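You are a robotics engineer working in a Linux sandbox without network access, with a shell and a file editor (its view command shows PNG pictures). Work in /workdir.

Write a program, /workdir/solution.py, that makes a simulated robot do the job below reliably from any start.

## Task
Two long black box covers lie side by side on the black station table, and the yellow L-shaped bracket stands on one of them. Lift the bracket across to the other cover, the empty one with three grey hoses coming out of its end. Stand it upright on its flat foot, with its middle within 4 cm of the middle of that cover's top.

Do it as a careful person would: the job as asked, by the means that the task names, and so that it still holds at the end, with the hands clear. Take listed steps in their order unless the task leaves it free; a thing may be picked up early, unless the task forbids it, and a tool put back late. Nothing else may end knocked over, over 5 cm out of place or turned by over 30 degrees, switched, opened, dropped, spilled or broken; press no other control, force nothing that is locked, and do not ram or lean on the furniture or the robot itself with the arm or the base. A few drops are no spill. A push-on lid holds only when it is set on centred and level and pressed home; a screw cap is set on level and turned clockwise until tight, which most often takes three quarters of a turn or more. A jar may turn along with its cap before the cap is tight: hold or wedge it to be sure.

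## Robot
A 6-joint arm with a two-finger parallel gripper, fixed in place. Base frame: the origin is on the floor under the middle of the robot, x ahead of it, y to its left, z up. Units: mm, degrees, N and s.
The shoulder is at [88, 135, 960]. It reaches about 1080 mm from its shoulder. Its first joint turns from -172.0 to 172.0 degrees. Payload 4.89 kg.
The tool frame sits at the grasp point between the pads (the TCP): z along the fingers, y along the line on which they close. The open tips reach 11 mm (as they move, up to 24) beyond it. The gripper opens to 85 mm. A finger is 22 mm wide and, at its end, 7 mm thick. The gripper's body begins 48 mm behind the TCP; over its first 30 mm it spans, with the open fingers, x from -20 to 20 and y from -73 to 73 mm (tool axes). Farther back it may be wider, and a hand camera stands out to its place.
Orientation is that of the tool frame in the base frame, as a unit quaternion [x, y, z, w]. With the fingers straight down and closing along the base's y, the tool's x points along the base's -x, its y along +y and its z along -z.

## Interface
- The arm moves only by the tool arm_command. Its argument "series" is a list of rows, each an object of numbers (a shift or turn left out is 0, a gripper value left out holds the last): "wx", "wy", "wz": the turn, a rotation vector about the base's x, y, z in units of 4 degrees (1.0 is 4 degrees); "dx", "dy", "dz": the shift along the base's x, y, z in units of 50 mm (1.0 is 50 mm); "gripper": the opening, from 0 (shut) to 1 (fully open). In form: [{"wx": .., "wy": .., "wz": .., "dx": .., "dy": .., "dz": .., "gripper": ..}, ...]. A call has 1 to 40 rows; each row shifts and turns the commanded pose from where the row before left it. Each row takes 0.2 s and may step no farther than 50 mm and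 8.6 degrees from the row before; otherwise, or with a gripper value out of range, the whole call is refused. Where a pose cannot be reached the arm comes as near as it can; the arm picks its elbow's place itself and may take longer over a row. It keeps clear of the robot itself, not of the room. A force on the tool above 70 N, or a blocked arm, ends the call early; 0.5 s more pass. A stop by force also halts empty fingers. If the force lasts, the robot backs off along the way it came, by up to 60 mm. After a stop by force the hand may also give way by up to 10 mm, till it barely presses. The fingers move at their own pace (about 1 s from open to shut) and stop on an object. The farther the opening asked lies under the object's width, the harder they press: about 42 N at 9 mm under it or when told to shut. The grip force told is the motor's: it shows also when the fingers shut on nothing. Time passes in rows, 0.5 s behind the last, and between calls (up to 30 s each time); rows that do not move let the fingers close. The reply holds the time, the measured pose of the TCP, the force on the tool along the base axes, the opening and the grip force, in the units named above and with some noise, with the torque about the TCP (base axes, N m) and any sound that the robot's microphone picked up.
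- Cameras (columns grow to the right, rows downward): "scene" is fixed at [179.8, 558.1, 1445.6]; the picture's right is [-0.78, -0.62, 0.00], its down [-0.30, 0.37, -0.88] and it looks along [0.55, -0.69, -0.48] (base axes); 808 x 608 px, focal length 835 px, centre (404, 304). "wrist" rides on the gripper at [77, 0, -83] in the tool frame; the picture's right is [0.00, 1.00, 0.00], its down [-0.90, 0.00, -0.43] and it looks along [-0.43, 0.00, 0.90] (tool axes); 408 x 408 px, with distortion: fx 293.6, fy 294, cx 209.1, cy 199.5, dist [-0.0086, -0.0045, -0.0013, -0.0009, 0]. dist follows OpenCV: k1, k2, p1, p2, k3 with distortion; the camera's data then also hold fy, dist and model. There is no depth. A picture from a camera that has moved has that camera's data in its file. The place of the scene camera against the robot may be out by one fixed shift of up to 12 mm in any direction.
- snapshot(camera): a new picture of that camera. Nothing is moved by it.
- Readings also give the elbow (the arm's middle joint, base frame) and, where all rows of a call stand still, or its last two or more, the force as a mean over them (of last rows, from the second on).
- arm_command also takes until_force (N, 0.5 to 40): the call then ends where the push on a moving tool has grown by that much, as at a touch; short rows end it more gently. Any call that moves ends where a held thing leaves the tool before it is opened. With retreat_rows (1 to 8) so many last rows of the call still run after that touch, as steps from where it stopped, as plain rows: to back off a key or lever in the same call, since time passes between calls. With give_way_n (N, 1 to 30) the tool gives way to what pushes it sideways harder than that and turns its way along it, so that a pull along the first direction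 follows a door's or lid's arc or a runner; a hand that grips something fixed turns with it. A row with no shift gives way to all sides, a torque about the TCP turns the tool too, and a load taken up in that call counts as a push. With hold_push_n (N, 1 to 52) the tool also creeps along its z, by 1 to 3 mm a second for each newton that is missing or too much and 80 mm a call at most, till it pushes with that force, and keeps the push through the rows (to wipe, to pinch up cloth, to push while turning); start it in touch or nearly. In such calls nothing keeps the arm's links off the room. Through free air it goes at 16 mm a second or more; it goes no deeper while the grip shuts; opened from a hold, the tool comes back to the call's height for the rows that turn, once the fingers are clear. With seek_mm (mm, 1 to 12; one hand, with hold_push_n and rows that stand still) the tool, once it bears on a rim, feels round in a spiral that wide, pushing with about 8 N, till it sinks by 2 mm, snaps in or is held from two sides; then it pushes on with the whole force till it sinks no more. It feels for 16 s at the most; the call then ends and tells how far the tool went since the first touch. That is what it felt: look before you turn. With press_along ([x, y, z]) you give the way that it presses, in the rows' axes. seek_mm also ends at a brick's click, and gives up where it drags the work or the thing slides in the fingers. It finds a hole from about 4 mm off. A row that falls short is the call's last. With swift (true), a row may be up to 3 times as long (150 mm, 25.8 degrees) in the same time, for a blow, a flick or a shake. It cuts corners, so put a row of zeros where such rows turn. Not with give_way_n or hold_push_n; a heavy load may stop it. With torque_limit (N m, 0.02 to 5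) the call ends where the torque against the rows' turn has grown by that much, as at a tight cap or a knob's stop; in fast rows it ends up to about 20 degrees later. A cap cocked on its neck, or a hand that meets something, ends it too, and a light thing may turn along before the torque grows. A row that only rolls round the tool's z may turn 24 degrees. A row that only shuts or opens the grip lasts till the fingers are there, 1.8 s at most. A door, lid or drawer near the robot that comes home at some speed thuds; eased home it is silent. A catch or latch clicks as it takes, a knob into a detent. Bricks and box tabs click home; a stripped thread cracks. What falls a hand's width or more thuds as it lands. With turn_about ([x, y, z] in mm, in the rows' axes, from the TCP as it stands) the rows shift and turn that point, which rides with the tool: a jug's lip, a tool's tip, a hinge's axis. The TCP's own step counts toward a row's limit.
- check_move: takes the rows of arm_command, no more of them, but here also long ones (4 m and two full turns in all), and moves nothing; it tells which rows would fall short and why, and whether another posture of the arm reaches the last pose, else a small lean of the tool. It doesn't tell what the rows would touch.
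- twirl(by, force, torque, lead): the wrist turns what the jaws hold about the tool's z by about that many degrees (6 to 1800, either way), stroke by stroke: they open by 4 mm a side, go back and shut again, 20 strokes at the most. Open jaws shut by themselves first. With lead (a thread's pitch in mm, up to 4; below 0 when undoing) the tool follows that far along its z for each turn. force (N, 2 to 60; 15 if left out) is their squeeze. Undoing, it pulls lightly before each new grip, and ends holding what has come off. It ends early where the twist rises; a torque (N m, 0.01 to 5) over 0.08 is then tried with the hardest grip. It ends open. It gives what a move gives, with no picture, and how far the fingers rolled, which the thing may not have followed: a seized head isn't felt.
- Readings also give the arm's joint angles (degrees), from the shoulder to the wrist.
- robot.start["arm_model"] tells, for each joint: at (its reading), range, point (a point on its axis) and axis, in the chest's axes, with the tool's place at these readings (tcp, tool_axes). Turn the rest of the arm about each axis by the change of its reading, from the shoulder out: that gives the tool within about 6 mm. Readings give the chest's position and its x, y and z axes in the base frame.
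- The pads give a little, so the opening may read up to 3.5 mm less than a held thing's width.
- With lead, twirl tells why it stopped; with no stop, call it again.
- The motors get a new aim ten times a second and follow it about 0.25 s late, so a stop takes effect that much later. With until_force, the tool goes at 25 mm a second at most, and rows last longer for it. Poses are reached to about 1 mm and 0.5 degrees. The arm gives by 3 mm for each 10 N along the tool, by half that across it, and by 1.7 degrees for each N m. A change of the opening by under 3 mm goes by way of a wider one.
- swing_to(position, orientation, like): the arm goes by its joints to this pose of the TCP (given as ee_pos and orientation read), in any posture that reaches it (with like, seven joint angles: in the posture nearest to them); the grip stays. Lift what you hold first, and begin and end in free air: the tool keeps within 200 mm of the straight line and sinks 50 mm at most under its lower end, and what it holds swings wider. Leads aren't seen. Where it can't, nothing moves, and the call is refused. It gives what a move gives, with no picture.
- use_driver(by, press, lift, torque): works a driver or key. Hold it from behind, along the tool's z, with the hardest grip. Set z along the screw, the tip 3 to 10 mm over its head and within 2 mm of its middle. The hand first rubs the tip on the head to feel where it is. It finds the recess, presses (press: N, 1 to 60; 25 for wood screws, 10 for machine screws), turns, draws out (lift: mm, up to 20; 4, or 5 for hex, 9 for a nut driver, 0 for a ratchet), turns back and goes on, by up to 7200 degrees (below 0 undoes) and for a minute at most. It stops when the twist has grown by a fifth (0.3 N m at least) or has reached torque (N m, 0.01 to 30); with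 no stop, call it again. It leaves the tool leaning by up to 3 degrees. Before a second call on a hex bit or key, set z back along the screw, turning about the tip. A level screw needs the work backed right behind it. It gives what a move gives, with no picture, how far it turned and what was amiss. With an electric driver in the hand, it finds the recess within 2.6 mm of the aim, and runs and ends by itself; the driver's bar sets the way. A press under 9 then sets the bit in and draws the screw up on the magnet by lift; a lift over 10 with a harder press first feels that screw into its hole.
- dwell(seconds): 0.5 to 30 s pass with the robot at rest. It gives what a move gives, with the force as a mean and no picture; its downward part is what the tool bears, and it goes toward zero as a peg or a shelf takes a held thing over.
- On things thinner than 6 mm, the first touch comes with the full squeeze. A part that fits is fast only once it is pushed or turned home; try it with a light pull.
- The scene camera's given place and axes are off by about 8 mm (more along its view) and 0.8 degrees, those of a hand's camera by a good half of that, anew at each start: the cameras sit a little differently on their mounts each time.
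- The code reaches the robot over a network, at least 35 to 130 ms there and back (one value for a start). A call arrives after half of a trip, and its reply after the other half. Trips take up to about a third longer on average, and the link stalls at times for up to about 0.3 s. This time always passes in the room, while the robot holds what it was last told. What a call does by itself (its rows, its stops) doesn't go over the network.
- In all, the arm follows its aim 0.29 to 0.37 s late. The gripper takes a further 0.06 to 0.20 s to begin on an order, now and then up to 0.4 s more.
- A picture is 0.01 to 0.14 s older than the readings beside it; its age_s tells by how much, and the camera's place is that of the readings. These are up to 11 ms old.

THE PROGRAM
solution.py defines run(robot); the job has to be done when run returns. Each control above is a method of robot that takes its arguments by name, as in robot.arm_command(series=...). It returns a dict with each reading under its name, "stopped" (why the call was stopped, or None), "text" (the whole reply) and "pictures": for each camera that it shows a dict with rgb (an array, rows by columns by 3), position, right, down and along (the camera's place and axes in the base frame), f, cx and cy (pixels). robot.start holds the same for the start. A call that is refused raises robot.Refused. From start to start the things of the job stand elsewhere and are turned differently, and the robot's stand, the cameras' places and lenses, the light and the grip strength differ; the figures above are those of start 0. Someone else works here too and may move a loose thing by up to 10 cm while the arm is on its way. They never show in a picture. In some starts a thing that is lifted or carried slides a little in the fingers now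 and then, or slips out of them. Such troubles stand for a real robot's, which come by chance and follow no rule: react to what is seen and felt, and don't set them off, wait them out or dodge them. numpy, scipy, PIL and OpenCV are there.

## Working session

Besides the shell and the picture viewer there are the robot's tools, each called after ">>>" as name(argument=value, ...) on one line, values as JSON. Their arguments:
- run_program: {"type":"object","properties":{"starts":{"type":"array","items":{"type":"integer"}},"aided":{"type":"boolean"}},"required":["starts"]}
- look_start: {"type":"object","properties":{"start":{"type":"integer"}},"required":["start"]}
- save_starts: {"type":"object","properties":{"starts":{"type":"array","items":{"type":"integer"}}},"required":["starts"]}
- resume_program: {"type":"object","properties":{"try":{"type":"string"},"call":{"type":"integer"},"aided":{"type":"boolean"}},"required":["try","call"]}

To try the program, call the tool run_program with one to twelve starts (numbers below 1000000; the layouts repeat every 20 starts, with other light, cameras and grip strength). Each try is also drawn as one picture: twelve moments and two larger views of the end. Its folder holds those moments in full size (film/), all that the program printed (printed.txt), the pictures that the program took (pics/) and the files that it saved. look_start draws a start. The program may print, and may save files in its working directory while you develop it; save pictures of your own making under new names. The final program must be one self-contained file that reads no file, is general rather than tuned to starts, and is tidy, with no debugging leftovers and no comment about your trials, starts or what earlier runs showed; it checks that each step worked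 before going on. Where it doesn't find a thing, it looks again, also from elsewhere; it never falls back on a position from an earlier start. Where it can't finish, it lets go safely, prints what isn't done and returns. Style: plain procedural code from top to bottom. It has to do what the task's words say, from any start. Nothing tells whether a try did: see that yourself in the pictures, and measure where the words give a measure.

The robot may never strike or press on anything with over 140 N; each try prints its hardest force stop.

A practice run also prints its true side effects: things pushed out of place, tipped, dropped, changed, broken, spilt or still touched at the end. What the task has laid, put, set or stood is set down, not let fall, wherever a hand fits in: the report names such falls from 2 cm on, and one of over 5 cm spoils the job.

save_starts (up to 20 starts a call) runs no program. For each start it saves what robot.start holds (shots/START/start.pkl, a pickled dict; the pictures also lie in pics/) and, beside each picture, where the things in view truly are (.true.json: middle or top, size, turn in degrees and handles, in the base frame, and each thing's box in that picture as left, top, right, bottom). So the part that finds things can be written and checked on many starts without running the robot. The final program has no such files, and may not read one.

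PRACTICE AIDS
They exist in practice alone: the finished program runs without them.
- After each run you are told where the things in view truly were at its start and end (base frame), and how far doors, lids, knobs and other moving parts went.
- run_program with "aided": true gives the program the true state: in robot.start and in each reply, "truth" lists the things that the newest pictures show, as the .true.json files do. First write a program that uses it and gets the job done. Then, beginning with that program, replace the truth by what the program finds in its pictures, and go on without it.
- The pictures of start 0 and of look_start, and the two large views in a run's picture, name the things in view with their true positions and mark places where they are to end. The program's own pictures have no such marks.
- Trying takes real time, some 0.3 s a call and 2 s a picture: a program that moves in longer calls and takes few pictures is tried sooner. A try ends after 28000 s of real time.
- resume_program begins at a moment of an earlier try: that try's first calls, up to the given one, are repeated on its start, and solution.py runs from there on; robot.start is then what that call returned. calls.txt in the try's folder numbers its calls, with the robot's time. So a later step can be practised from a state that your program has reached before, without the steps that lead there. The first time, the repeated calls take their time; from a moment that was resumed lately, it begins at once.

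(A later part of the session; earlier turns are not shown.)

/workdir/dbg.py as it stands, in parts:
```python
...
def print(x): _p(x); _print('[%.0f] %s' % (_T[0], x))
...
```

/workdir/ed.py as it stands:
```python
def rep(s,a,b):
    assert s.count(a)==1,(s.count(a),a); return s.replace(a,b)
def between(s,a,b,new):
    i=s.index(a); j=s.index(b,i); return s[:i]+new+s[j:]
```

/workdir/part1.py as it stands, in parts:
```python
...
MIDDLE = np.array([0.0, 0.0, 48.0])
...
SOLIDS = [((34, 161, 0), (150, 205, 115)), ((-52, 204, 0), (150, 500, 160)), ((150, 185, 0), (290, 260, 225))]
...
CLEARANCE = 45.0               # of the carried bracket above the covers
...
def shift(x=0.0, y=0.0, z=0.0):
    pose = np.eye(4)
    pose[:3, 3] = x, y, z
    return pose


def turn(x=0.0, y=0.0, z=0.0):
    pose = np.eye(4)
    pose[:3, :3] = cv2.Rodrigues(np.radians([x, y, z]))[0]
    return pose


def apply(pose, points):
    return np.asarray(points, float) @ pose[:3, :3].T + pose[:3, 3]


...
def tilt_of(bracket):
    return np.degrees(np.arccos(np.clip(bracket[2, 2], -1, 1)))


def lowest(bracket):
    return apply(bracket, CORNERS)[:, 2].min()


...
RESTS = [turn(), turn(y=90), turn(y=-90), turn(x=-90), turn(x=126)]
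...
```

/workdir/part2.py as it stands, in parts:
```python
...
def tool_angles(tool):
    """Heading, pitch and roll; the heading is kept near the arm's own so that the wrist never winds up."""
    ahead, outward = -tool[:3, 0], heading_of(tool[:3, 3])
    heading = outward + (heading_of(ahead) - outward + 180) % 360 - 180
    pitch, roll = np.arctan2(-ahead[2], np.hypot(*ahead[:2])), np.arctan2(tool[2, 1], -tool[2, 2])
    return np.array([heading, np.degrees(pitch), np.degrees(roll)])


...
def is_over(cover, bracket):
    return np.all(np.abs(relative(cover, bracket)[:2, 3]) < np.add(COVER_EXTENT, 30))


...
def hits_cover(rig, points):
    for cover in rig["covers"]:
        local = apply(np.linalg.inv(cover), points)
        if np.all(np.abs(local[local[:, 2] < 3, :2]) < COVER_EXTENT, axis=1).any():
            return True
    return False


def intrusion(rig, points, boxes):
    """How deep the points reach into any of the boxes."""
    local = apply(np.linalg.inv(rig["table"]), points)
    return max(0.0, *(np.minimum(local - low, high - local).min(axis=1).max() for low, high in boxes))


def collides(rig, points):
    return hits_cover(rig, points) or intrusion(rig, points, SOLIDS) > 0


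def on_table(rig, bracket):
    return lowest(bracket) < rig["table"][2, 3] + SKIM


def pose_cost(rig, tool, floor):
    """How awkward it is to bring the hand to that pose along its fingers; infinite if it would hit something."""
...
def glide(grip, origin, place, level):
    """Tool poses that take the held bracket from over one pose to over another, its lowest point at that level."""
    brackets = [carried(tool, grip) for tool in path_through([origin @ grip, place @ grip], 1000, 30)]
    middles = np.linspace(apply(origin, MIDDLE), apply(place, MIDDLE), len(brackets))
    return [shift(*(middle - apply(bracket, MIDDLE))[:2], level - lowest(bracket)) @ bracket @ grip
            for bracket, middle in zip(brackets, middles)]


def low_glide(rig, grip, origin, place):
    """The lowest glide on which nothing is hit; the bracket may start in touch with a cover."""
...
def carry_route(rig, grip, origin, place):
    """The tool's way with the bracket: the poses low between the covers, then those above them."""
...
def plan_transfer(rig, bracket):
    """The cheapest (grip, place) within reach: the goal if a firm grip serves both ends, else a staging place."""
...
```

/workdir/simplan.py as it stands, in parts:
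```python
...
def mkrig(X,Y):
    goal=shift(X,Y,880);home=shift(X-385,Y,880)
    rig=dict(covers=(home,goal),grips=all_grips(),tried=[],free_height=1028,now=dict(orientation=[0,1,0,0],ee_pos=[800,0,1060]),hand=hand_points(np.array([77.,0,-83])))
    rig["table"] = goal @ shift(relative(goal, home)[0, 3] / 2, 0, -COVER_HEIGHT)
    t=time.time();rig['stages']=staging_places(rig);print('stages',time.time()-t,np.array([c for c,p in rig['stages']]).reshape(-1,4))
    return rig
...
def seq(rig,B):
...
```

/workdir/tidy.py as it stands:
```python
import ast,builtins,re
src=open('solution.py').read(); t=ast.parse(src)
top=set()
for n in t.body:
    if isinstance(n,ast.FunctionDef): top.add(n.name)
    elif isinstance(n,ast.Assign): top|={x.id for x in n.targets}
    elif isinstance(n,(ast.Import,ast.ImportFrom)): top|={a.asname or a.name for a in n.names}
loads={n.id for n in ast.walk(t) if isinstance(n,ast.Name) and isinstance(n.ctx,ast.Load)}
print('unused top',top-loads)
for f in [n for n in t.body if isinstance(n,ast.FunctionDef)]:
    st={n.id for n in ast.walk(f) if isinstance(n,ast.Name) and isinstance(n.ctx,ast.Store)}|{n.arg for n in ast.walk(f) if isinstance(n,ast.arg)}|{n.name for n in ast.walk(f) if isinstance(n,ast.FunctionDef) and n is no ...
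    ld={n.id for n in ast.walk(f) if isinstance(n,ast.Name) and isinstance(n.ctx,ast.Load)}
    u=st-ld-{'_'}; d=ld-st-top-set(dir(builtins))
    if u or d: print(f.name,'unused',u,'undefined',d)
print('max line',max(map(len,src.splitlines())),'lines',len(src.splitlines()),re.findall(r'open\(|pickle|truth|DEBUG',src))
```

```bash
cd /workdir && cat > t23.py <<'E'
exec(open('simplan.py').read().split("if __name__")[0])
rig=mkrig(990,20)
for ks,yaw,x,y in [((1,2),85,-54,100),((3,),268,-72,94),((1,2),115,-60,121),((1,2),31,-4,137),((1,2),312,-105,127),((0,),36,-44,135)]:
  for k in ks:
    A=turn(z=yaw)@RESTS[k]@shift(*-MIDDLE); B=rig['table']@shift(x,y,-lowest(A))@A
    s=seq(rig,B); print('=====',k,yaw,x,y,s)
    if 'STUCK' not in s: continue
    for i,(c,g) in enumerate(rig['grips']):
        T=B@g; pc=pose_cost(rig,T,lowest(B))
        if pc<np.inf:
            print(i,c,round(pc),g[:3,3],tool_angles(T),[k for k,(pcst,pl) in enumerate(rig['stages']) if pcst+pose_cost(rig,pl@g,lowest(pl))<np.inf])
        elif 180-tilt_of(T)<35:
            pts=np.vstack([apply(T @ shift(z=-back), rig["hand"]) for back in (0, 50, 100)])
            parts=[(j,'c' if hits_cover(rig,P) else round(intrusion(rig,P,SOLIDS))) for j in range(6) for P in [pts.reshape(3,6,-1,3)[:,j].reshape(-1,3)] if collides(rig,P)]
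            print('    no',i,c,g[:3,3],tool_angles(T),parts,'floor %.0f'%(pts[:,2].min()-lowest(B)))
E
python t23.py
```

```text
stages 0.6705656051635742 [[ 603.1  300.   603.   300. ]
 [ 999.   695.9  998.9  695.9]
 [ 999.   695.9  998.9  695.9]
 [1777.8 1434.8 1777.9 1434.8]
 [2234.9 3137.6 2234.8    inf]
 [1248.  1845.1 1248.  1845.1]]
===== 1 85 -54 100 E -f> E -p45> goal
===== 2 85 -54 100 E STUCK
    no 40 0 [17.  31.  61.8] [ 85. -30.   0.] [(0, 'c'), (1, 'c'), (2, 'c'), (3, 'c'), (5, 'c')] floor 42
    no 41 0 [17.  31.  61.8] [-95.  30.   0.] [(0, 'c'), (1, 'c'), (2, 'c'), (3, 'c')] floor 42
    no 42 20 [ 13.7 -13.9   5. ] [175. -30.   0.] [(2, 5), (3, 2), (5, 'c')] floor 39
    no 43 20 [ 13.7 -13.9   5. ] [-5. 30.  0.] [(2, 5), (3, 2)] floor 39
    no 48 0 [ 9.6 31.  54.6] [ 85. -15.   0.] [(0, 'c'), (1, 'c'), (2, 'c'), (3, 'c'), (5, 'c')] floor 36
    no 49 0 [ 9.6 31.  54.6] [-95.  15.   0.] [(0, 'c'), (1, 'c'), (2, 'c'), (3, 'c')] floor 36
    no 50 20 [ 9.6 -8.6  5. ] [175. -15.   0.] [(2, 6)] floor 36
    no 51 20 [ 9.6 -8.6  5. ] [-5. 15. -0.] [(2, 6)] floor 36
    no 56 0 [ 5. 31. 52.] [85. -0.  0.] [(0, 'c'), (1, 'c'), (2, 'c'), (5, 'c')] floor 33
    no 57 0 [ 5. 31. 52.] [-95.   0.   0.] [(0, 'c'), (1, 'c'), (2, 'c')] floor 33
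    no 58 20 [ 5. -6.  5.] [175.  -0.   0.] [(2, 6)] floor 33
    no 59 20 [ 5. -6.  5.] [-5.  0. -0.] [(2, 6), (5, 'c')] floor 33
    no 66 40 [ 4. 31. 74.] [85. -0.  0.] [(0, 'c'), (1, 'c'), (2, 'c'), (5, 'c')] floor 32
    no 67 40 [ 4. 31. 74.] [-95.   0.   0.] [(0, 'c'), (1, 'c'), (2, 'c')] floor 32
    no 68 40 [18. 31. 52.] [85. 15.  0.] [(0, 'c'), (1, 'c'), (2, 'c')] floor 44
    no 69 40 [18. 31. 52.] [-95. -15.  -0.] [(0, 'c'), (1, 'c'), (2, 'c'), (5, 2)] floor 44
    no 70 40 [32. 31. 55.] [85. 30.  0.] [(0, 'c'), (1, 'c'), (2, 'c'), (3, 'c')] floor 57
    no 71 40 [32. 31. 55.] [-95. -30.  -0.] [(0, 'c'), (1, 'c'), (2, 'c'), (3, 'c'), (5, 4)] floor 57
    no 78 40 [  4. -28.   5.] [175.  -0.   0.] [(2, 6)] floor 32
    no 79 40 [  4. -28.   5.] [-5.  0. -0.] [(2, 6), (5, 'c')] floor 32
    no 80 40 [18. -6.  5.] [175.  15.   0.] [(2, 7)] floor 44
    no 81 40 [18. -6.  5.] [ -5. -15.  -0.] [(2, 7), (5, 'c')] floor 44
    no 82 40 [32. -9.  5.] [175.  30.   0.] [(2, 6), (3, 'c')] floor 57
    no 83 40 [32. -9.  5.] [ -5. -30.  -0.] [(2, 6), (3, 'c'), (5, 'c')] floor 57
===== 3 268 -72 94 B STUCK
    no 2 20 [-0. -7.  5.] [-92.  -0.   0.] [(0, 'c'), (1, 'c'), (2, 'c'), (3, 'c'), (5, 'c')] floor 26
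    no 3 20 [-0. -7.  5.] [88.  0.  0.] [(0, 'c'), (1, 'c'), (2, 'c'), (3, 'c'), (5, 'c')] floor 26
    no 6 20 [-0.3 -7.   5. ] [-92. -15.   0.] [(0, 'c'), (1, 'c'), (2, 'c'), (3, 'c'), (5, 'c')] floor 24
    no 7 20 [-0.3 -7.   5. ] [88. 15.  0.] [(0, 'c'), (1, 'c'), (2, 'c'), (3, 'c'), (5, 'c')] floor 24
    no 10 20 [ 0.3 -7.   5. ] [-92.  15.   0.] [(0, 'c'), (1, 'c'), (2, 'c'), (3, 'c'), (5, 'c')] floor 24
    no 11 20 [ 0.3 -7.   5. ] [ 88. -15.  -0.] [(0, 'c'), (1, 'c'), (2, 'c'), (3, 'c'), (5, 'c')] floor 24
    no 14 20 [-0.4 -6.9  5. ] [-92. -25.   0.] [(0, 'c'), (1, 'c'), (2, 'c'), (3, 'c'), (5, 'c')] floor 23
    no 15 20 [-0.4 -6.9  5. ] [88. 25.  0.] [(0, 'c'), (1, 'c'), (2, 'c'), (3, 'c')] floor 23
    no 18 20 [ 0.4 -6.9  5. ] [-92.  25.   0.] [(0, 'c'), (1, 'c'), (2, 'c'), (3, 'c')] floor 23
    no 19 20 [ 0.4 -6.9  5. ] [ 88. -25.  -0.] [(0, 'c'), (1, 'c'), (2, 'c'), (3, 'c'), (5, 'c')] floor 23
    no 92 150 [-28.  -8.   5.] [-92.  -0.   0.] [(0, 'c'), (1, 'c'), (2, 'c'), (3, 'c'), (5, 'c')] floor 27
    no 93 150 [-28.  -8.   5.] [88.  0.  0.] [(0, 'c'), (1, 'c'), (2, 'c'), (3, 'c'), (5, 'c')] floor 27
    no 94 150 [-28.  -8.   5.] [-92. -15.   0.] [(0, 'c'), (1, 'c'), (2, 'c'), (3, 'c'), (5, 'c')] floor 25
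    no 95 150 [-28.  -8.   5.] [88. 15.  0.] [(0, 'c'), (1, 'c'), (2, 'c'), (3, 'c')] floor 25
    no 96 150 [28. -8.  5.] [-92.  -0.   0.] [(0, 'c'), (1, 'c'), (2, 'c'), (3, 'c'), (5, 'c')] floor 27
    no 97 150 [28. -8.  5.] [88.  0.  0.] [(0, 'c'), (1, 'c'), (2, 'c'), (3, 'c'), (5, 'c')] floor 27
    no 98 150 [28. -8.  5.] [-92.  15.   0.] [(0, 'c'), (1, 'c'), (2, 'c'), (3, 'c')] floor 25
    no 99 150 [28. -8.  5.] [ 88. -15.  -0.] [(0, 'c'), (1, 'c'), (2, 'c'), (3, 'c'), (5, 'c')] floor 25
    no 100 300 [31. 14. 79.] [178.  15.  -0.] [] floor 3
    no 101 300 [31. 14. 79.] [ -2. -15.   0.] [(5, 'c')] floor 3
    no 102 300 [31. 16. 83.] [178.  -0.  -0.] [] floor 3
    no 103 300 [31. 16. 83.] [-2.  0.  0.] [(5, 'c')] floor 3
    no 104 300 [31. 14. 85.] [178. -15.  -0.] [] floor 3
    no 105 300 [31. 14. 85.] [-2. 15.  0.] [(5, 'c')] floor 3
    no 124 300 [-31.  14.  79.] [178.  15.  -0.] [] floor 3
    no 125 300 [-31.  14.  79.] [ -2. -15.   0.] [(5, 'c')] floor 3
    no 126 300 [-31.  16.  83.] [178.  -0.  -0.] [] floor 3
    no 127 300 [-31.  16.  83.] [-2.  0.  0.] [(5, 'c')] floor 3
    no 128 300 [-31.  14.  85.] [178. -15.  -0.] [] floor 3
    no 129 300 [-31.  14.  85.] [-2. 15.  0.] [(5, 'c')] floor 3
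===== 1 115 -60 121 E -f> E -p60> goal
===== 2 115 -60 121 E STUCK
    no 40 0 [17.  31.  61.8] [115. -30.   0.] [(0, 'c'), (1, 'c'), (2, 'c')] floor 42
    no 41 0 [17.  31.  61.8] [-65.  30.   0.] [(0, 'c'), (1, 'c'), (2, 'c')] floor 42
    no 42 20 [ 13.7 -13.9   5. ] [-155.  -30.    0.] [(0, 16), (1, 20), (2, 25), (3, 30), (5, 46)] floor 39
    no 43 20 [ 13.7 -13.9   5. ] [25. 30.  0.] [(0, 16), (1, 20), (2, 25), (3, 30)] floor 39
    no 48 0 [ 9.6 31.  54.6] [115. -15.   0.] [(0, 'c'), (1, 'c'), (2, 'c')] floor 36
    no 49 0 [ 9.6 31.  54.6] [-65.  15.   0.] [(0, 'c'), (1, 'c'), (2, 'c')] floor 36
    no 50 20 [ 9.6 -8.6  5. ] [-155.  -15.    0.] [(0, 0), (1, 6), (2, 5), (3, 18), (5, 34)] floor 36
    no 51 20 [ 9.6 -8.6  5. ] [25. 15. -0.] [(0, 0), (1, 6), (2, 5), (3, 18)] floor 36
    no 56 0 [ 5. 31. 52.] [115.  -0.   0.] [(0, 'c'), (1, 'c'), (2, 'c')] floor 33
    no 57 0 [ 5. 31. 52.] [-65.   0.   0.] [(0, 'c'), (1, 'c'), (2, 'c'), (5, 'c')] floor 33
    no 58 20 [ 5. -6.  5.] [-155.   -0.    0.] [(2, 'c'), (5, 25)] floor 33
    no 59 20 [ 5. -6.  5.] [25.  0. -0.] [(2, 'c'), (5, 'c')] floor 33
    no 66 40 [ 4. 31. 74.] [115.  -0.   0.] [(1, 'c'), (2, 'c')] floor 32
    no 67 40 [ 4. 31. 74.] [-65.   0.   0.] [(1, 'c'), (2, 'c'), (5, 'c')] floor 32
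    no 68 40 [18. 31. 52.] [115.  15.   0.] [(0, 'c'), (1, 'c'), (2, 'c')] floor 44
    no 69 40 [18. 31. 52.] [-65. -15.  -0.] [(0, 'c'), (1, 'c'), (2, 'c'), (5, 'c')] floor 44
    no 70 40 [32. 31. 55.] [115.  30.   0.] [(0, 'c'), (1, 'c'), (2, 'c'), (3, 'c')] floor 57
    no 71 40 [32. 31. 55.] [-65. -30.  -0.] [(0, 'c'), (1, 'c'), (2, 'c'), (3, 'c'), (5, 'c')] floor 57
    no 78 40 [  4. -28.   5.] [-155.   -0.    0.] [(1, 2), (2, 0), (3, 19), (5, 33)] floor 32
    no 79 40 [  4. -28.   5.] [25.  0. -0.] [(1, 2), (2, 0), (3, 19), (5, 'c')] floor 32
    no 80 40 [18. -6.  5.] [-155.   15.    0.] [(1, 'c'), (2, 'c'), (5, 2)] floor 44
    no 81 40 [18. -6.  5.] [ 25. -15.  -0.] [(1, 'c'), (2, 'c'), (5, 'c')] floor 44
    no 82 40 [32. -9.  5.] [-155.   30.    0.] [(0, 'c'), (1, 'c'), (2, 'c'), (3, 'c')] floor 57
    no 83 40 [32. -9.  5.] [ 25. -30.  -0.] [(0, 'c'), (1, 'c'), (2, 'c'), (3, 'c'), (5, 'c')] floor 57
===== 1 31 -4 137 E -f> E -p45> goal
===== 2 31 -4 137 E STUCK
    no 40 0 [17.  31.  61.8] [ 31. -30.   0.] [(2, 'c'), (5, 'c')] floor 42
    no 41 0 [17.  31.  61.8] [-149.   30.    0.] [(2, 'c')] floor 42
    no 42 20 [ 13.7 -13.9   5. ] [121. -30.   0.] [(0, 21), (1, 19), (2, 'c'), (5, 'c')] floor 39
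    no 43 20 [ 13.7 -13.9   5. ] [-59.  30.   0.] [(0, 21), (1, 19), (2, 'c')] floor 39
    no 48 0 [ 9.6 31.  54.6] [ 31. -15.   0.] [(1, 7), (5, 'c')] floor 36
    no 49 0 [ 9.6 31.  54.6] [-149.   15.    0.] [(1, 7), (5, 8)] floor 36
    no 50 20 [ 9.6 -8.6  5. ] [121. -15.   0.] [(0, 22), (1, 21), (2, 10), (5, 'c')] floor 36
    no 51 20 [ 9.6 -8.6  5. ] [-59.  15.  -0.] [(0, 22), (1, 21), (2, 10), (5, 8)] floor 36
    no 56 0 [ 5. 31. 52.] [31. -0.  0.] [(1, 11), (2, 11), (3, 12), (5, 'c')] floor 33
    no 57 0 [ 5. 31. 52.] [-149.    0.    0.] [(1, 11), (2, 11), (3, 12), (5, 32)] floor 33
    no 58 20 [ 5. -6.  5.] [121.  -0.   0.] [(0, 20), (1, 21), (2, 12), (3, 5)] floor 33
    no 59 20 [ 5. -6.  5.] [-59.   0.  -0.] [(0, 20), (1, 21), (2, 12), (3, 5), (5, 32)] floor 33
    no 66 40 [ 4. 31. 74.] [31. -0.  0.] [(3, 1), (5, 'c')] floor 32
    no 67 40 [ 4. 31. 74.] [-149.    0.    0.] [(3, 1), (5, 21)] floor 32
    no 68 40 [18. 31. 52.] [31. 15.  0.] [(0, 4), (1, 21), (2, 26), (3, 22)] floor 44
    no 69 40 [18. 31. 52.] [-149.  -15.   -0.] [(0, 4), (1, 21), (2, 26), (3, 22), (5, 41)] floor 44
    no 70 40 [32. 31. 55.] [31. 30.  0.] [(0, 10), (1, 26), (2, 32), (3, 29)] floor 57
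    no 71 40 [32. 31. 55.] [-149.  -30.   -0.] [(0, 10), (1, 26), (2, 32), (3, 29), (5, 46)] floor 57
    no 78 40 [  4. -28.   5.] [121.  -0.   0.] [(0, 1), (1, 16), (2, 13), (5, 'c')] floor 32
    no 79 40 [  4. -28.   5.] [-59.   0.  -0.] [(0, 1), (1, 16), (2, 13), (5, 33)] floor 32
    no 80 40 [18. -6.  5.] [121.  15.   0.] [(0, 22), (1, 22), (2, 18), (3, 21)] floor 44
    no 81 40 [18. -6.  5.] [-59. -15.  -0.] [(0, 22), (1, 22), (2, 18), (3, 21), (5, 47)] floor 44
    no 82 40 [32. -9.  5.] [121.  30.   0.] [(0, 21), (1, 21), (2, 25), (3, 29)] floor 57
    no 83 40 [32. -9.  5.] [-59. -30.  -0.] [(0, 21), (1, 21), (2, 25), (3, 29), (5, 53)] floor 57
===== 1 312 -105 127 E STUCK
20 0 57 [-9.8 31.  66. ] [-48.  55.   0.] [1]
21 0 59 [-9.8 31.  66. ] [132. -55.  -0.] [1, 2, 3]
28 0 47 [-15.2  31.   67.2] [-48.  45.   0.] [1, 5, 7]
29 0 49 [-15.2  31.   67.2] [132. -45.  -0.] [1, 3, 7]
    no 36 0 [-17.   31.   61.8] [-48.  30.   0.] [(2, 'c')] floor 42
    no 37 0 [-17.   31.   61.8] [132. -30.  -0.] [(2, 'c')] floor 42
    no 38 20 [-13.7 -13.9   5. ] [-138.   30.    0.] [(0, 'c'), (1, 'c'), (2, 'c'), (3, 'c')] floor 39
    no 39 20 [-13.7 -13.9   5. ] [ 42. -30.  -0.] [(0, 'c'), (1, 'c'), (2, 'c'), (3, 'c'), (5, 'c')] floor 39
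    no 44 0 [-9.6 31.  54.6] [-48.  15.   0.] [(1, 'c'), (2, 'c')] floor 36
    no 45 0 [-9.6 31.  54.6] [132. -15.  -0.] [(1, 'c'), (2, 'c')] floor 36
    no 46 20 [-9.6 -8.6  5. ] [-138.   15.    0.] [(0, 'c'), (1, 'c'), (2, 'c'), (3, 'c')] floor 36
    no 47 20 [-9.6 -8.6  5. ] [ 42. -15.  -0.] [(0, 'c'), (1, 'c'), (2, 'c'), (3, 'c'), (5, 'c')] floor 36
    no 52 0 [-5. 31. 52.] [-48.  -0.   0.] [(1, 'c'), (2, 'c'), (5, 'c')] floor 33
    no 53 0 [-5. 31. 52.] [132.   0.   0.] [(1, 'c'), (2, 'c')] floor 33
    no 54 20 [-5. -6.  5.] [-138.   -0.    0.] [(0, 'c'), (1, 'c'), (2, 'c'), (5, 3)] floor 33
    no 55 20 [-5. -6.  5.] [42.  0. -0.] [(0, 'c'), (1, 'c'), (2, 'c'), (5, 'c')] floor 33
    no 60 40 [-4. 31. 74.] [-48.  -0.   0.] [(2, 'c'), (5, 'c')] floor 32
    no 61 40 [-4. 31. 74.] [132.   0.   0.] [(2, 'c')] floor 32
    no 62 40 [-18.  31.  52.] [-48. -15.   0.] [(0, 'c'), (1, 'c'), (2, 'c'), (5, 'c')] floor 44
    no 63 40 [-18.  31.  52.] [132.  15.   0.] [(0, 'c'), (1, 'c'), (2, 'c')] floor 44
    no 64 40 [-32.  31.  55.] [-48. -30.   0.] [(0, 'c'), (1, 'c'), (2, 'c'), (3, 'c'), (5, 'c')] floor 57
    no 65 40 [-32.  31.  55.] [132.  30.   0.] [(0, 'c'), (1, 'c'), (2, 'c'), (3, 'c')] floor 57
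    no 72 40 [ -4. -28.   5.] [-138.   -0.    0.] [(0, 'c'), (1, 'c'), (2, 'c'), (5, 'c')] floor 32
    no 73 40 [ -4. -28.   5.] [42.  0. -0.] [(0, 'c'), (1, 'c'), (2, 'c'), (5, 'c')] floor 32
    no 74 40 [-18.  -6.   5.] [-138.  -15.    0.] [(0, 'c'), (1, 'c'), (2, 'c'), (5, 18)] floor 44
    no 75 40 [-18.  -6.   5.] [42. 15. -0.] [(0, 'c'), (1, 'c'), (2, 'c')] floor 44
    no 76 40 [-32.  -9.   5.] [-138.  -30.    0.] [(0, 'c'), (1, 'c'), (2, 'c'), (5, 31)] floor 57
    no 77 40 [-32.  -9.   5.] [42. 30.  0.] [(0, 'c'), (1, 'c'), (2, 'c')] floor 57
===== 2 312 -105 127 E STUCK
    no 40 0 [17.  31.  61.8] [-48. -30.   0.] [(0, 'c'), (1, 'c'), (2, 'c'), (3, 'c'), (5, 'c')] floor 42
    no 41 0 [17.  31.  61.8] [132.  30.   0.] [(0, 'c'), (1, 'c'), (2, 'c'), (3, 'c')] floor 42
    no 42 20 [ 13.7 -13.9   5. ] [ 42. -30.   0.] [(0, 'c'), (1, 'c'), (2, 'c'), (3, 'c'), (5, 'c')] floor 39
    no 43 20 [ 13.7 -13.9   5. ] [-138.   30.    0.] [(0, 'c'), (1, 'c'), (2, 'c'), (3, 'c')] floor 39
    no 48 0 [ 9.6 31.  54.6] [-48. -15.   0.] [(0, 'c'), (1, 'c'), (2, 'c'), (3, 'c'), (5, 'c')] floor 36
    no 49 0 [ 9.6 31.  54.6] [132.  15.   0.] [(0, 'c'), (1, 'c'), (2, 'c'), (3, 'c')] floor 36
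    no 50 20 [ 9.6 -8.6  5. ] [ 42. -15.   0.] [(0, 'c'), (1, 'c'), (2, 'c'), (3, 'c'), (5, 'c')] floor 36
    no 51 20 [ 9.6 -8.6  5. ] [-138.   15.   -0.] [(0, 'c'), (1, 'c'), (2, 'c'), (3, 'c')] floor 36
    no 56 0 [ 5. 31. 52.] [-48.  -0.   0.] [(0, 'c'), (1, 'c'), (2, 'c'), (5, 'c')] floor 33
    no 57 0 [ 5. 31. 52.] [132.   0.   0.] [(0, 'c'), (1, 'c'), (2, 'c')] floor 33
    no 58 20 [ 5. -6.  5.] [42. -0.  0.] [(1, 'c'), (2, 'c'), (5, 'c')] floor 33
    no 59 20 [ 5. -6.  5.] [-138.    0.   -0.] [(1, 'c'), (2, 'c')] floor 33
    no 66 40 [ 4. 31. 74.] [-48.  -0.   0.] [(0, 'c'), (1, 'c'), (2, 'c'), (5, 'c')] floor 32
    no 67 40 [ 4. 31. 74.] [132.   0.   0.] [(0, 'c'), (1, 'c'), (2, 'c')] floor 32
    no 68 40 [18. 31. 52.] [-48.  15.   0.] [(0, 'c'), (1, 'c'), (2, 'c')] floor 44
    no 69 40 [18. 31. 52.] [132. -15.  -0.] [(0, 'c'), (1, 'c'), (2, 'c')] floor 44
    no 70 40 [32. 31. 55.] [-48.  30.   0.] [(0, 'c'), (1, 'c'), (2, 'c')] floor 57
    no 71 40 [32. 31. 55.] [132. -30.  -0.] [(0, 'c'), (1, 'c'), (2, 'c')] floor 57
    no 78 40 [  4. -28.   5.] [42. -0.  0.] [(0, 'c'), (1, 'c'), (2, 'c'), (5, 'c')] floor 32
    no 79 40 [  4. -28.   5.] [-138.    0.   -0.] [(0, 'c'), (1, 'c'), (2, 'c')] floor 32
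    no 80 40 [18. -6.  5.] [42. 15.  0.] [(1, 'c'), (2, 'c')] floor 44
    no 81 40 [18. -6.  5.] [-138.  -15.   -0.] [(1, 'c'), (2, 'c')] floor 44
    no 82 40 [32. -9.  5.] [42. 30.  0.] [(0, 'c'), (1, 'c'), (2, 'c')] floor 57
    no 83 40 [32. -9.  5.] [-138.  -30.   -0.] [(0, 'c'), (1, 'c'), (2, 'c'), (5, 9)] floor 57
===== 0 36 -44 135 U STUCK
    no 0 0 [ 0. 31. 51.] [36. -0.  0.] [(2, 'c'), (3, 'c'), (5, 'c')] floor 29
    no 1 0 [ 0. 31. 51.] [-144.    0.    0.] [(2, 'c'), (3, 'c'), (5, 36)] floor 29
    no 4 0 [-1.  31.  55.6] [ 36. -15.   0.] [(1, 'c'), (2, 'c'), (3, 'c'), (5, 'c')] floor 32
    no 5 0 [-1.  31.  55.6] [-144.   15.    0.] [(1, 'c'), (2, 'c'), (3, 'c'), (5, 12)] floor 32
    no 8 0 [ 1.  31.  55.6] [36. 15.  0.] [(0, 2), (1, 7), (2, 4), (3, 15)] floor 32
    no 9 0 [ 1.  31.  55.6] [-144.  -15.   -0.] [(0, 2), (1, 7), (2, 4), (3, 15), (5, 48)] floor 32
    no 12 0 [-3.9 31.  60.3] [ 36. -25.   0.] [(0, 'c'), (1, 'c'), (2, 'c'), (3, 'c'), (5, 'c')] floor 36
    no 13 0 [-3.9 31.  60.3] [-144.   25.    0.] [(0, 'c'), (1, 'c'), (2, 'c'), (3, 'c')] floor 36
    no 16 0 [ 3.9 31.  60.3] [36. 25.  0.] [(0, 14), (1, 18), (2, 17), (3, 26)] floor 36
    no 17 0 [ 3.9 31.  60.3] [-144.  -25.   -0.] [(0, 14), (1, 18), (2, 17), (3, 26), (5, 56)] floor 36
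    no 84 150 [-28.  31.  54.] [36. -0.  0.] [(1, 'c'), (2, 'c'), (5, 'c')] floor 32
    no 85 150 [-28.  31.  54.] [-144.    0.    0.] [(1, 'c'), (2, 'c'), (5, 21)] floor 32
    no 86 150 [-28.  31.  54.] [ 36. -15.   0.] [(0, 'c'), (1, 'c'), (2, 'c'), (3, 'c'), (5, 'c')] floor 30
    no 87 150 [-28.  31.  54.] [-144.   15.    0.] [(0, 'c'), (1, 'c'), (2, 'c'), (3, 'c'), (5, 8)] floor 30
    no 88 150 [28. 31. 54.] [36. -0.  0.] [(0, 1), (1, 8), (2, 5), (3, 21), (5, 'c')] floor 32
    no 89 150 [28. 31. 54.] [-144.    0.    0.] [(0, 1), (1, 8), (2, 5), (3, 21), (5, 33)] floor 32
    no 90 150 [28. 31. 54.] [36. 15.  0.] [(0, 19), (1, 22), (2, 23), (3, 37)] floor 30
    no 91 150 [28. 31. 54.] [-144.  -15.   -0.] [(0, 19), (1, 22), (2, 23), (3, 37), (5, 63)] floor 30
    no 108 300 [31. 23. 88.] [-54.  25.   0.] [(0, 3), (1, 5), (2, 6)] floor 63
    no 109 300 [31. 23. 88.] [126. -25.  -0.] [(0, 3), (1, 5), (2, 6)] floor 63
    no 110 300 [31. 21. 86.] [-54.   8.   0.] [(1, 9), (2, 17)] floor 63
    no 111 300 [31. 21. 86.] [126.  -8.  -0.] [(1, 9), (2, 17)] floor 63
    no 112 300 [31. 31. 86.] [-54.  -0.   0.] [(0, 3), (1, 19), (2, 26), (5, 1)] floor 64
    no 113 300 [31. 31. 86.] [126.   0.   0.] [(0, 3), (1, 19), (2, 26)] floor 64
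    no 114 300 [31. 36. 87.] [-54. -30.   0.] [(0, 21), (1, 34), (2, 'c'), (3, 9)] floor 62
    no 115 300 [31. 36. 87.] [126.  30.   0.] [(0, 21), (1, 34), (2, 'c'), (3, 9)] floor 62
    no 132 300 [-31.  23.  88.] [-54.  25.   0.] [(0, 'c'), (1, 'c'), (2, 'c')] floor 63
    no 133 300 [-31.  23.  88.] [126. -25.  -0.] [(0, 'c'), (1, 'c'), (2, 'c')] floor 63
    no 134 300 [-31.  21.  86.] [-54.   8.   0.] [(0, 'c'), (1, 'c'), (2, 'c')] floor 63
    no 135 300 [-31.  21.  86.] [126.  -8.  -0.] [(0, 'c'), (1, 'c'), (2, 'c')] floor 63
    no 136 300 [-31.  31.  86.] [-54.  -0.   0.] [(0, 'c'), (1, 'c')] floor 64
    no 137 300 [-31.  31.  86.] [126.   0.   0.] [(0, 'c'), (1, 'c')] floor 64
    no 138 300 [-31.  36.  87.] [-54. -30.   0.] [(0, 'c'), (1, 'c'), (2, 'c'), (5, 'c')] floor 62
    no 139 300 [-31.  36.  87.] [126.  30.   0.] [(0, 'c'), (1, 'c'), (2, 'c')] floor 62
```

```bash
cd /workdir && python - <<'E'
from ed import *
s=open('part2.py').read()
s=between(s,"def carry_route(","def plan_transfer(",'''def carry_route(rig, grip, origin, place):
    """The tool's way with the bracket, through the middle of the gap: the low poses, then those above the covers."""
    goal = rig["covers"][1]
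    level = goal[2, 3] + CLEARANCE
    centred = shift(*(rig["table"][:3, 3] - apply(origin, MIDDLE))[:2]) @ origin
    if on_table(rig, origin):
        low = low_glide(rig, grip, origin, centred)
        if on_table(rig, place):
            return low + low_glide(rig, grip, centred, place), []
        return low, glide(grip, centred, place, level)
    if is_over(goal, origin):
        return [], glide(grip, origin, place, level)
    return [], glide(grip, origin, centred, level) + glide(grip, centred, place, level)[1:]


''')
open('part2.py','w').write(s)
E
python simplan.py 40 | cut -c1-200 | grep -E "STUCK|LOOP|^\[|home U|goal U"; python mkresume2.py 024_start7002
```

```text
1 goal B STUCK
8 goal T STUCK
3 goal U -p25> goal
1 goal U -p35> goal
1 goal U -p45> goal
1 goal U -p60> goal
2 goal U -r^> U -p> U -p25> goal
8 home U -p25> goal
[]
2 T STUCK
1 goal B STUCK
8 goal T STUCK
3 goal U -p25> goal
2 goal U -p35> goal
1 goal U -p60> goal
2 goal U -r^> U -p> U -p25> goal
8 home U -p25> goal
[('T', 189, 8, 115), ('T', 264, 11, 96)]
8 goal T STUCK
4 goal U -p15> goal
1 goal U -p25> goal
1 goal U -p35> goal
1 goal U -r^> U -p15> goal
1 goal U -r^> U -p> U -p15> goal
8 home U -p15> goal
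[]
0.9836442118886337 mid[631.1 127.3 929.7][13. -0. -0.] low 881.7 [ -2.2   2.1 -13.3]
[992.1  21.3 881.7] [607.1  17.3 881.7]
```

>>> resume_program(try="024_start7002", call=33)

```text
start 7002: the program ran to its end; ended at 555 s after 240 calls; force stops 0; side effects: none; picture: runs/026_start7002/film.png
truly, at the start (base frame, mm): yellow bracket middle [630.0, 126.0, 928.0], turned 13.0 degrees; right black cover top [990.0, 20.0, 880.0], turned 0.0 degrees
truly, at the end (base frame, mm): yellow bracket middle [992.0, 20.0, 928.0], turned -180.0 degrees; right black cover top [990.0, 20.0, 880.0], turned 0.0 degrees; top chuck jaw middle [880.0, 201.0, 849.0], slid to 0.0 (shut 0.0, open 12.0); left chuck jaw middle [854.0, 201.0, 804.0], slid to 0.0 (shut 0.0, open 12.0); right chuck jaw middle [907.0, 201.0, 804.0], slid to 0.0 (shut 0.0, open 12.0)
truly, parts that move: top chuck jaw slides from 0 (shut) to 12 (open) mm: 0 at the start, 0 to 0 on the way, 0 at the end; left chuck jaw slides from 0 (shut) to 12 (open) mm: 0 at the start, 0 to 0 on the way, 0 at the end; right chuck jaw slides from 0 (shut) to 12 (open) mm: 0 at the start, 0 to 0 on the way, 0 at the end
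[0] Looking again: resumed.
[100] Looking again: the fingers do not bear the bracket after the lift.
solution.py:962: UserWarning: Gimbal lock detected. Setting third angle to zero since it is not possible to uniquely determine all angles.
  r = f(*a, **k); _p('  [%.1f] %s -> %s' % (_T[0], n, _f(r))); return r
[151] Looking again: the fingers do not bear the bracket after the lift.
[256] Correcting: the bracket has moved in the fingers.
[258] Correcting: the bracket has moved in the fingers.
[328] Looking again: the fingers do not bear the bracket after the lift.
[373] Looking again: the fingers do not bear the bracket after the lift.
[479] Looking again: the fingers do not bear the bracket after the lift.
[535] Correcting: the bracket has moved in the fingers.
[555] Done: the bracket stands 1 mm from the middle of the other cover.
```

View /workdir/runs/026_start7002/film.png

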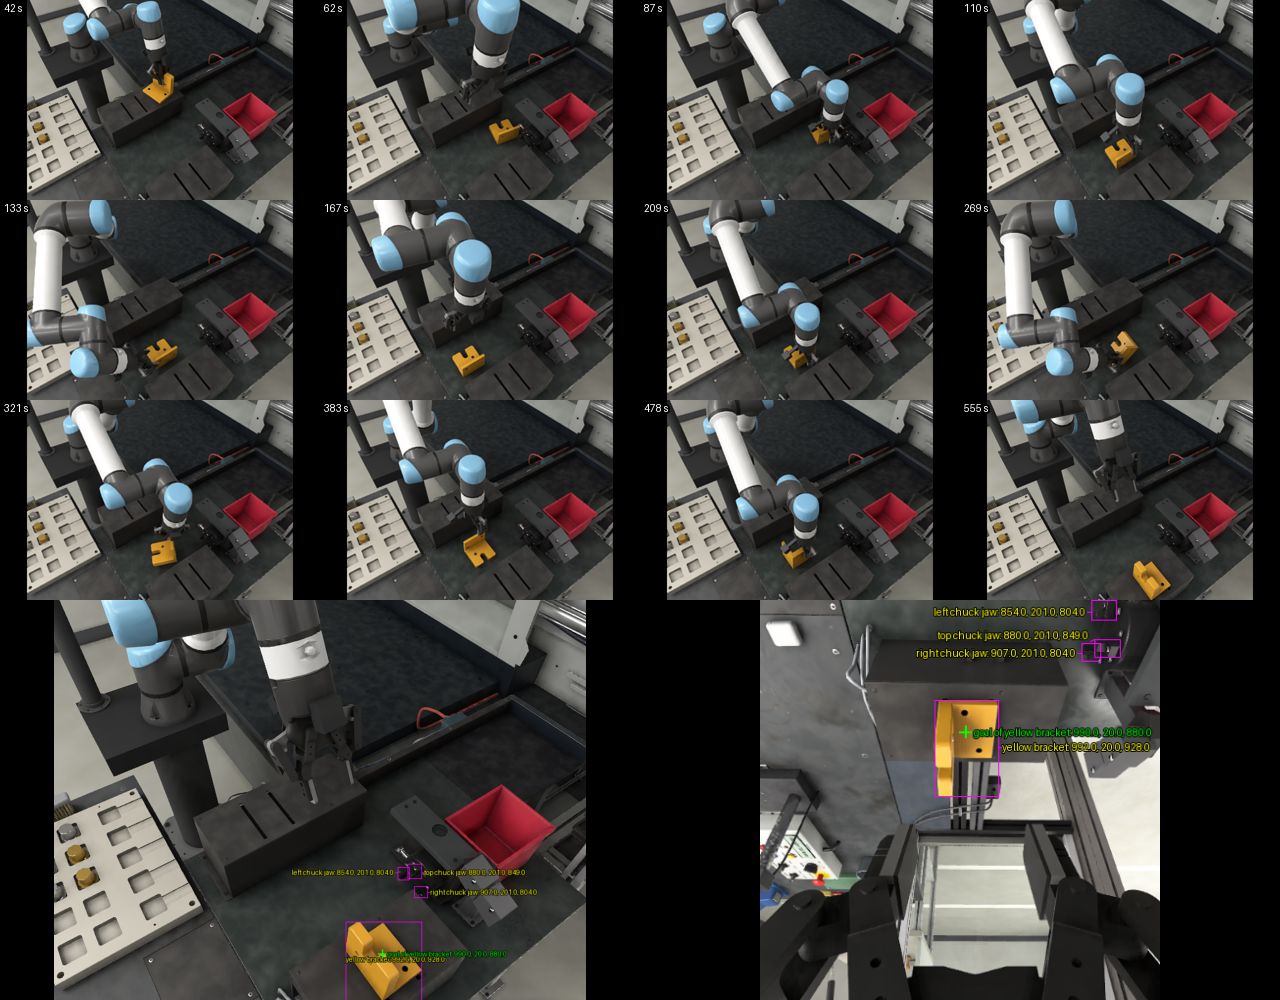

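```bash
cd /workdir && cat part1.py part2.py > solution.py; python tidy.py; ls runs/026_start7002; grep -E "plan_transfer|locate_bracket|transfer|pick|leant|stopp" runs/026_start7002/dbg.txt | cut -c1-230 | head -90
```

```text
unused top {'run'}
max line 118 lines 924 []
calls.txt
dbg.txt
film
film.png
log.pkl
pics
printed.txt
solution.py
  [0.0] plan_transfer -> (P[ 0. 31. 51.][180.   0. 180.], P[992.1  21.3 881.7][0. 0. 0.])
  [0.0] pick -> None
  [0.0] transfer -> resumed
  [66.5] locate_bracket -> P[817.1 163.5 791.8][ 78.9   0.3 -89.8]
  [66.5] plan_transfer -> (P[-0. -7.  5.][180.   0.  90.], P[847.6  21.3 792.7][ 90.   0. -90.])
  [89.3] pick -> None
  [100.3] transfer -> the fingers do not bear the bracket after the lift
  [116.4] locate_bracket -> P[850.   26.1 792.7][ 89.8   0.3 -89.9]
  [116.4] plan_transfer -> (P[-10.7 -16.7   5. ][135.   0.  90.], P[847.6  21.3 801.7][180.  90.   0.])
  [142.7] pick -> None
  [149.7] #45 arm_command stopped in row 33: the held thing left the tool; the commanded pose is now the measured on [844.5, 38.4, 842.1] w=0.0 F=[-0.4, 0.5, 0.0] {}
  [151.0] transfer -> the fingers do not bear the bracket after the lift
  [166.0] locate_bracket -> P[849.8 -35.6 793.5][ 88.2   0.  -89.8]
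  [166.0] plan_transfer -> (P[-0. -7.  5.][180.   0.  90.], P[847.6  21.3 792.7][ 90.   0. -90.])
  [191.6] pick -> None
  [201.5] #70 arm_command stopped in row 7: the force on the tool changed by as much as was asked; the commanded pos [842.4, 20.9, 803.9] w=10.7 F=[-0.1, 0.0, -4.5] {}
  [205.4] transfer -> None
  [221.3] locate_bracket -> P[847.2  21.8 792.5][ 89.8   0.5 -90. ]
  [221.3] plan_transfer -> (P[ 10.7 -16.7   5. ][-135.    0.   90.], P[847.6  21.3 801.7][  0. -90.   0.])
  [247.2] pick -> None
  [264.9] #102 arm_command stopped in row 7: the force on the tool changed by as much as was asked; the commanded pos [843.1, -16.2, 846.4] w=10.7 F=[-0.8, 1.0, -1.1] {}
  [268.9] transfer -> None
  [285.8] locate_bracket -> P[851.9  40.7 792.6][ 80.6   0.2 -89.7]
  [285.8] plan_transfer -> (P[-10.7 -16.7   5. ][-45.  -0. -90.], P[751.6  21.3 801.7][ 0. 90.  0.])
  [312.2] pick -> None
  [326.3] #126 arm_command stopped in row 23: the held thing left the tool; the commanded pose is now the measured on [761.0, 41.5, 888.7] w=0.1 F=[0.0, -0.5, 0.2] {}
  [327.6] transfer -> the fingers do not bear the bracket after the lift
  [340.5] locate_bracket -> P[798.6 101.8 792.4][-147.1   -0.8  -89.9]
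  [340.5] plan_transfer -> (P[-0. -7.  5.][  0.   0. -90.], P[751.6  21.3 792.7][-90.   0. -90.])
  [364.2] pick -> None
  [372.9] transfer -> the fingers do not bear the bracket after the lift
  [388.7] locate_bracket -> P[751.5  26.7 792.3][-90.3  -0.3 -89.8]
  [388.7] plan_transfer -> (P[ 10.7 -16.7   5. ][ 45.   0. -90.], P[751.6  21.3 801.7][180. -90.   0.])
  [414.6] pick -> None
  [427.3] #172 arm_command stopped in row 8: the force on the tool changed by as much as was asked; the commanded pos [756.6, 37.9, 809.7] w=10.5 F=[-0.7, 0.3, -2.8] {}
  [431.2] transfer -> None
  [447.8] locate_bracket -> P[751.2  22.1 801.5][102.3 -89.2  77.2]
  [447.8] plan_transfer -> (P[ 5. 31. 52.][-180.   90.    0.], P[799.6 -26.7 801.7][-90. -90.   0.])
  [470.6] pick -> None
  [479.1] transfer -> the fingers do not bear the bracket after the lift
  [495.4] locate_bracket -> P[799.1 -35.  801.6][  47.4  -89.6 -137.2]
  [495.4] plan_transfer -> (P[17.  31.  61.8][  0.  60. 180.], P[992.1  21.3 881.7][180.   0.   0.])
  [520.5] pick -> None
  [539.8] #229 arm_command stopped in row 7: the force on the tool changed by as much as was asked; the commanded pos [965.6, -11.7, 954.7] w=19.7 F=[-0.4, 0.1, -2.4] {}
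  [543.8] transfer -> None
  [549.9] locate_bracket -> P[993.4  21.2 881.2][-179.6   -0.     0. ]
```

```bash
cd /workdir && python - <<'E'
import re
L=open('runs/026_start7002/dbg.txt').read().split('\n')
for i,l in enumerate(L):
    if 'transfer -> the fingers' in l or (' transfer -> None' in l and '268' in l):
        print('\n'.join(x[:210] for x in L[i-(5 if 'fingers' in l else 22):i+1])); print()
E
cat pv.py | head -30
```

```text
  [79.7] shows -> True
  [82.6] shows -> True
  [86.9] shows -> True
  [89.3] pick -> None
  [100.3] load -> -4.37
  [100.3] transfer -> the fingers do not bear the bracket after the lift

  [136.0] shows -> True
  [140.2] shows -> True
  [142.7] pick -> None
  [149.7] #45 arm_command stopped in row 33: the held thing left the tool; the commanded pose is now the measured on [844.5, 38.4, 842.1] w=0.0 F=[-0.4, 0.5, 0.0] {}
  [151.0] load -> 0.08
  [151.0] transfer -> the fingers do not bear the bracket after the lift

  [206.7] load -> 0.63
  [211.6] detect_bracket -> (1.00, P[847.2  21.8 792.5][ 89.8   0.5 -90. ], .)
  [221.3] detect_bracket -> (1.00, P[847.4  21.7 793.4][ 89.7   0.2 -89.8], .)
  [221.3] locate_bracket -> P[847.2  21.8 792.5][ 89.8   0.5 -90. ]
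  [221.3] plan_transfer -> (P[ 10.7 -16.7   5. ][-135.    0.   90.], P[847.6  21.3 801.7][  0. -90.   0.])
  [237.9] shows -> True
  [240.8] shows -> True
  [245.0] shows -> True
  [247.2] pick -> None
  [255.7] load -> 2.22
  [255.7] shows -> True
  [255.7] detect_grip -> P[  4.5 -43.8   5.5][-156.1   -0.1   90.1]
Correcting: the bracket has moved in the fingers.
  [258.2] shows -> True
  [258.2] detect_grip -> P[ -2.6 -47.8   5.4][-174.    -0.5   90.1]
Correcting: the bracket has moved in the fingers.
  [260.3] shows -> True
  [260.3] detect_grip -> P[ -4.  -47.8   5.4][-177.2   -0.6   90.1]
  [264.9] #102 arm_command stopped in row 7: the force on the tool changed by as much as was asked; the commanded pos [843.1, -16.2, 846.4] w=10.7 F=[-0.8, 1.0, -1.1] {}
  [266.2] load -> 3.14
  [268.9] load -> 0.21
  [268.9] set_down -> None
  [268.9] transfer -> None

  [305.6] shows -> True
  [309.8] shows -> True
  [312.2] pick -> None
  [326.3] #126 arm_command stopped in row 23: the held thing left the tool; the commanded pose is now the measured on [761.0, 41.5, 888.7] w=0.1 F=[0.0, -0.5, 0.2] {}
  [327.6] load -> -0.01
  [327.6] transfer -> the fingers do not bear the bracket after the lift

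  [354.6] shows -> True
  [357.6] shows -> True
  [361.8] shows -> True
  [364.2] pick -> None
  [372.9] load -> 0.09
  [372.9] transfer -> the fingers do not bear the bracket after the lift

  [461.3] shows -> True
  [464.2] shows -> True
  [468.4] shows -> True
  [470.6] pick -> None
  [479.1] load -> -0.13
  [479.1] transfer -> the fingers do not bear the bracket after the lift

import sys,glob,cv2,json,numpy as np
ims=[]
fs=sorted(glob.glob(f'runs/{sys.argv[1]}/pics/*.png'))[int(sys.argv[2]):int(sys.argv[3])]
for f in fs:
    im=cv2.resize(cv2.imread(f),(230,230),interpolation=cv2.INTER_AREA); n=f.split('/')[-1][:3]; cv2.putText(im,n,(5,22),0,.7,(0,255,0),2); ims.append(im)
    try: print(n,np.round(json.load(open(f[:-4]+'.json'))['position']),end='; ')
    except Exception as e: pass
while len(ims)%6: ims.append(ims[0]*0)
cv2.imwrite(sys.argv[4],np.vstack([np.hstack(ims[j:j+6]) for j in range(0,len(ims),6)]))
```

```bash
cd /workdir && cat part1.py part2.py | cmp - solution.py && cp solution.py clean_027.py && cp part1.py part1_v7.py && cp part2.py part2_v7.py
```

```text
(no output)
```

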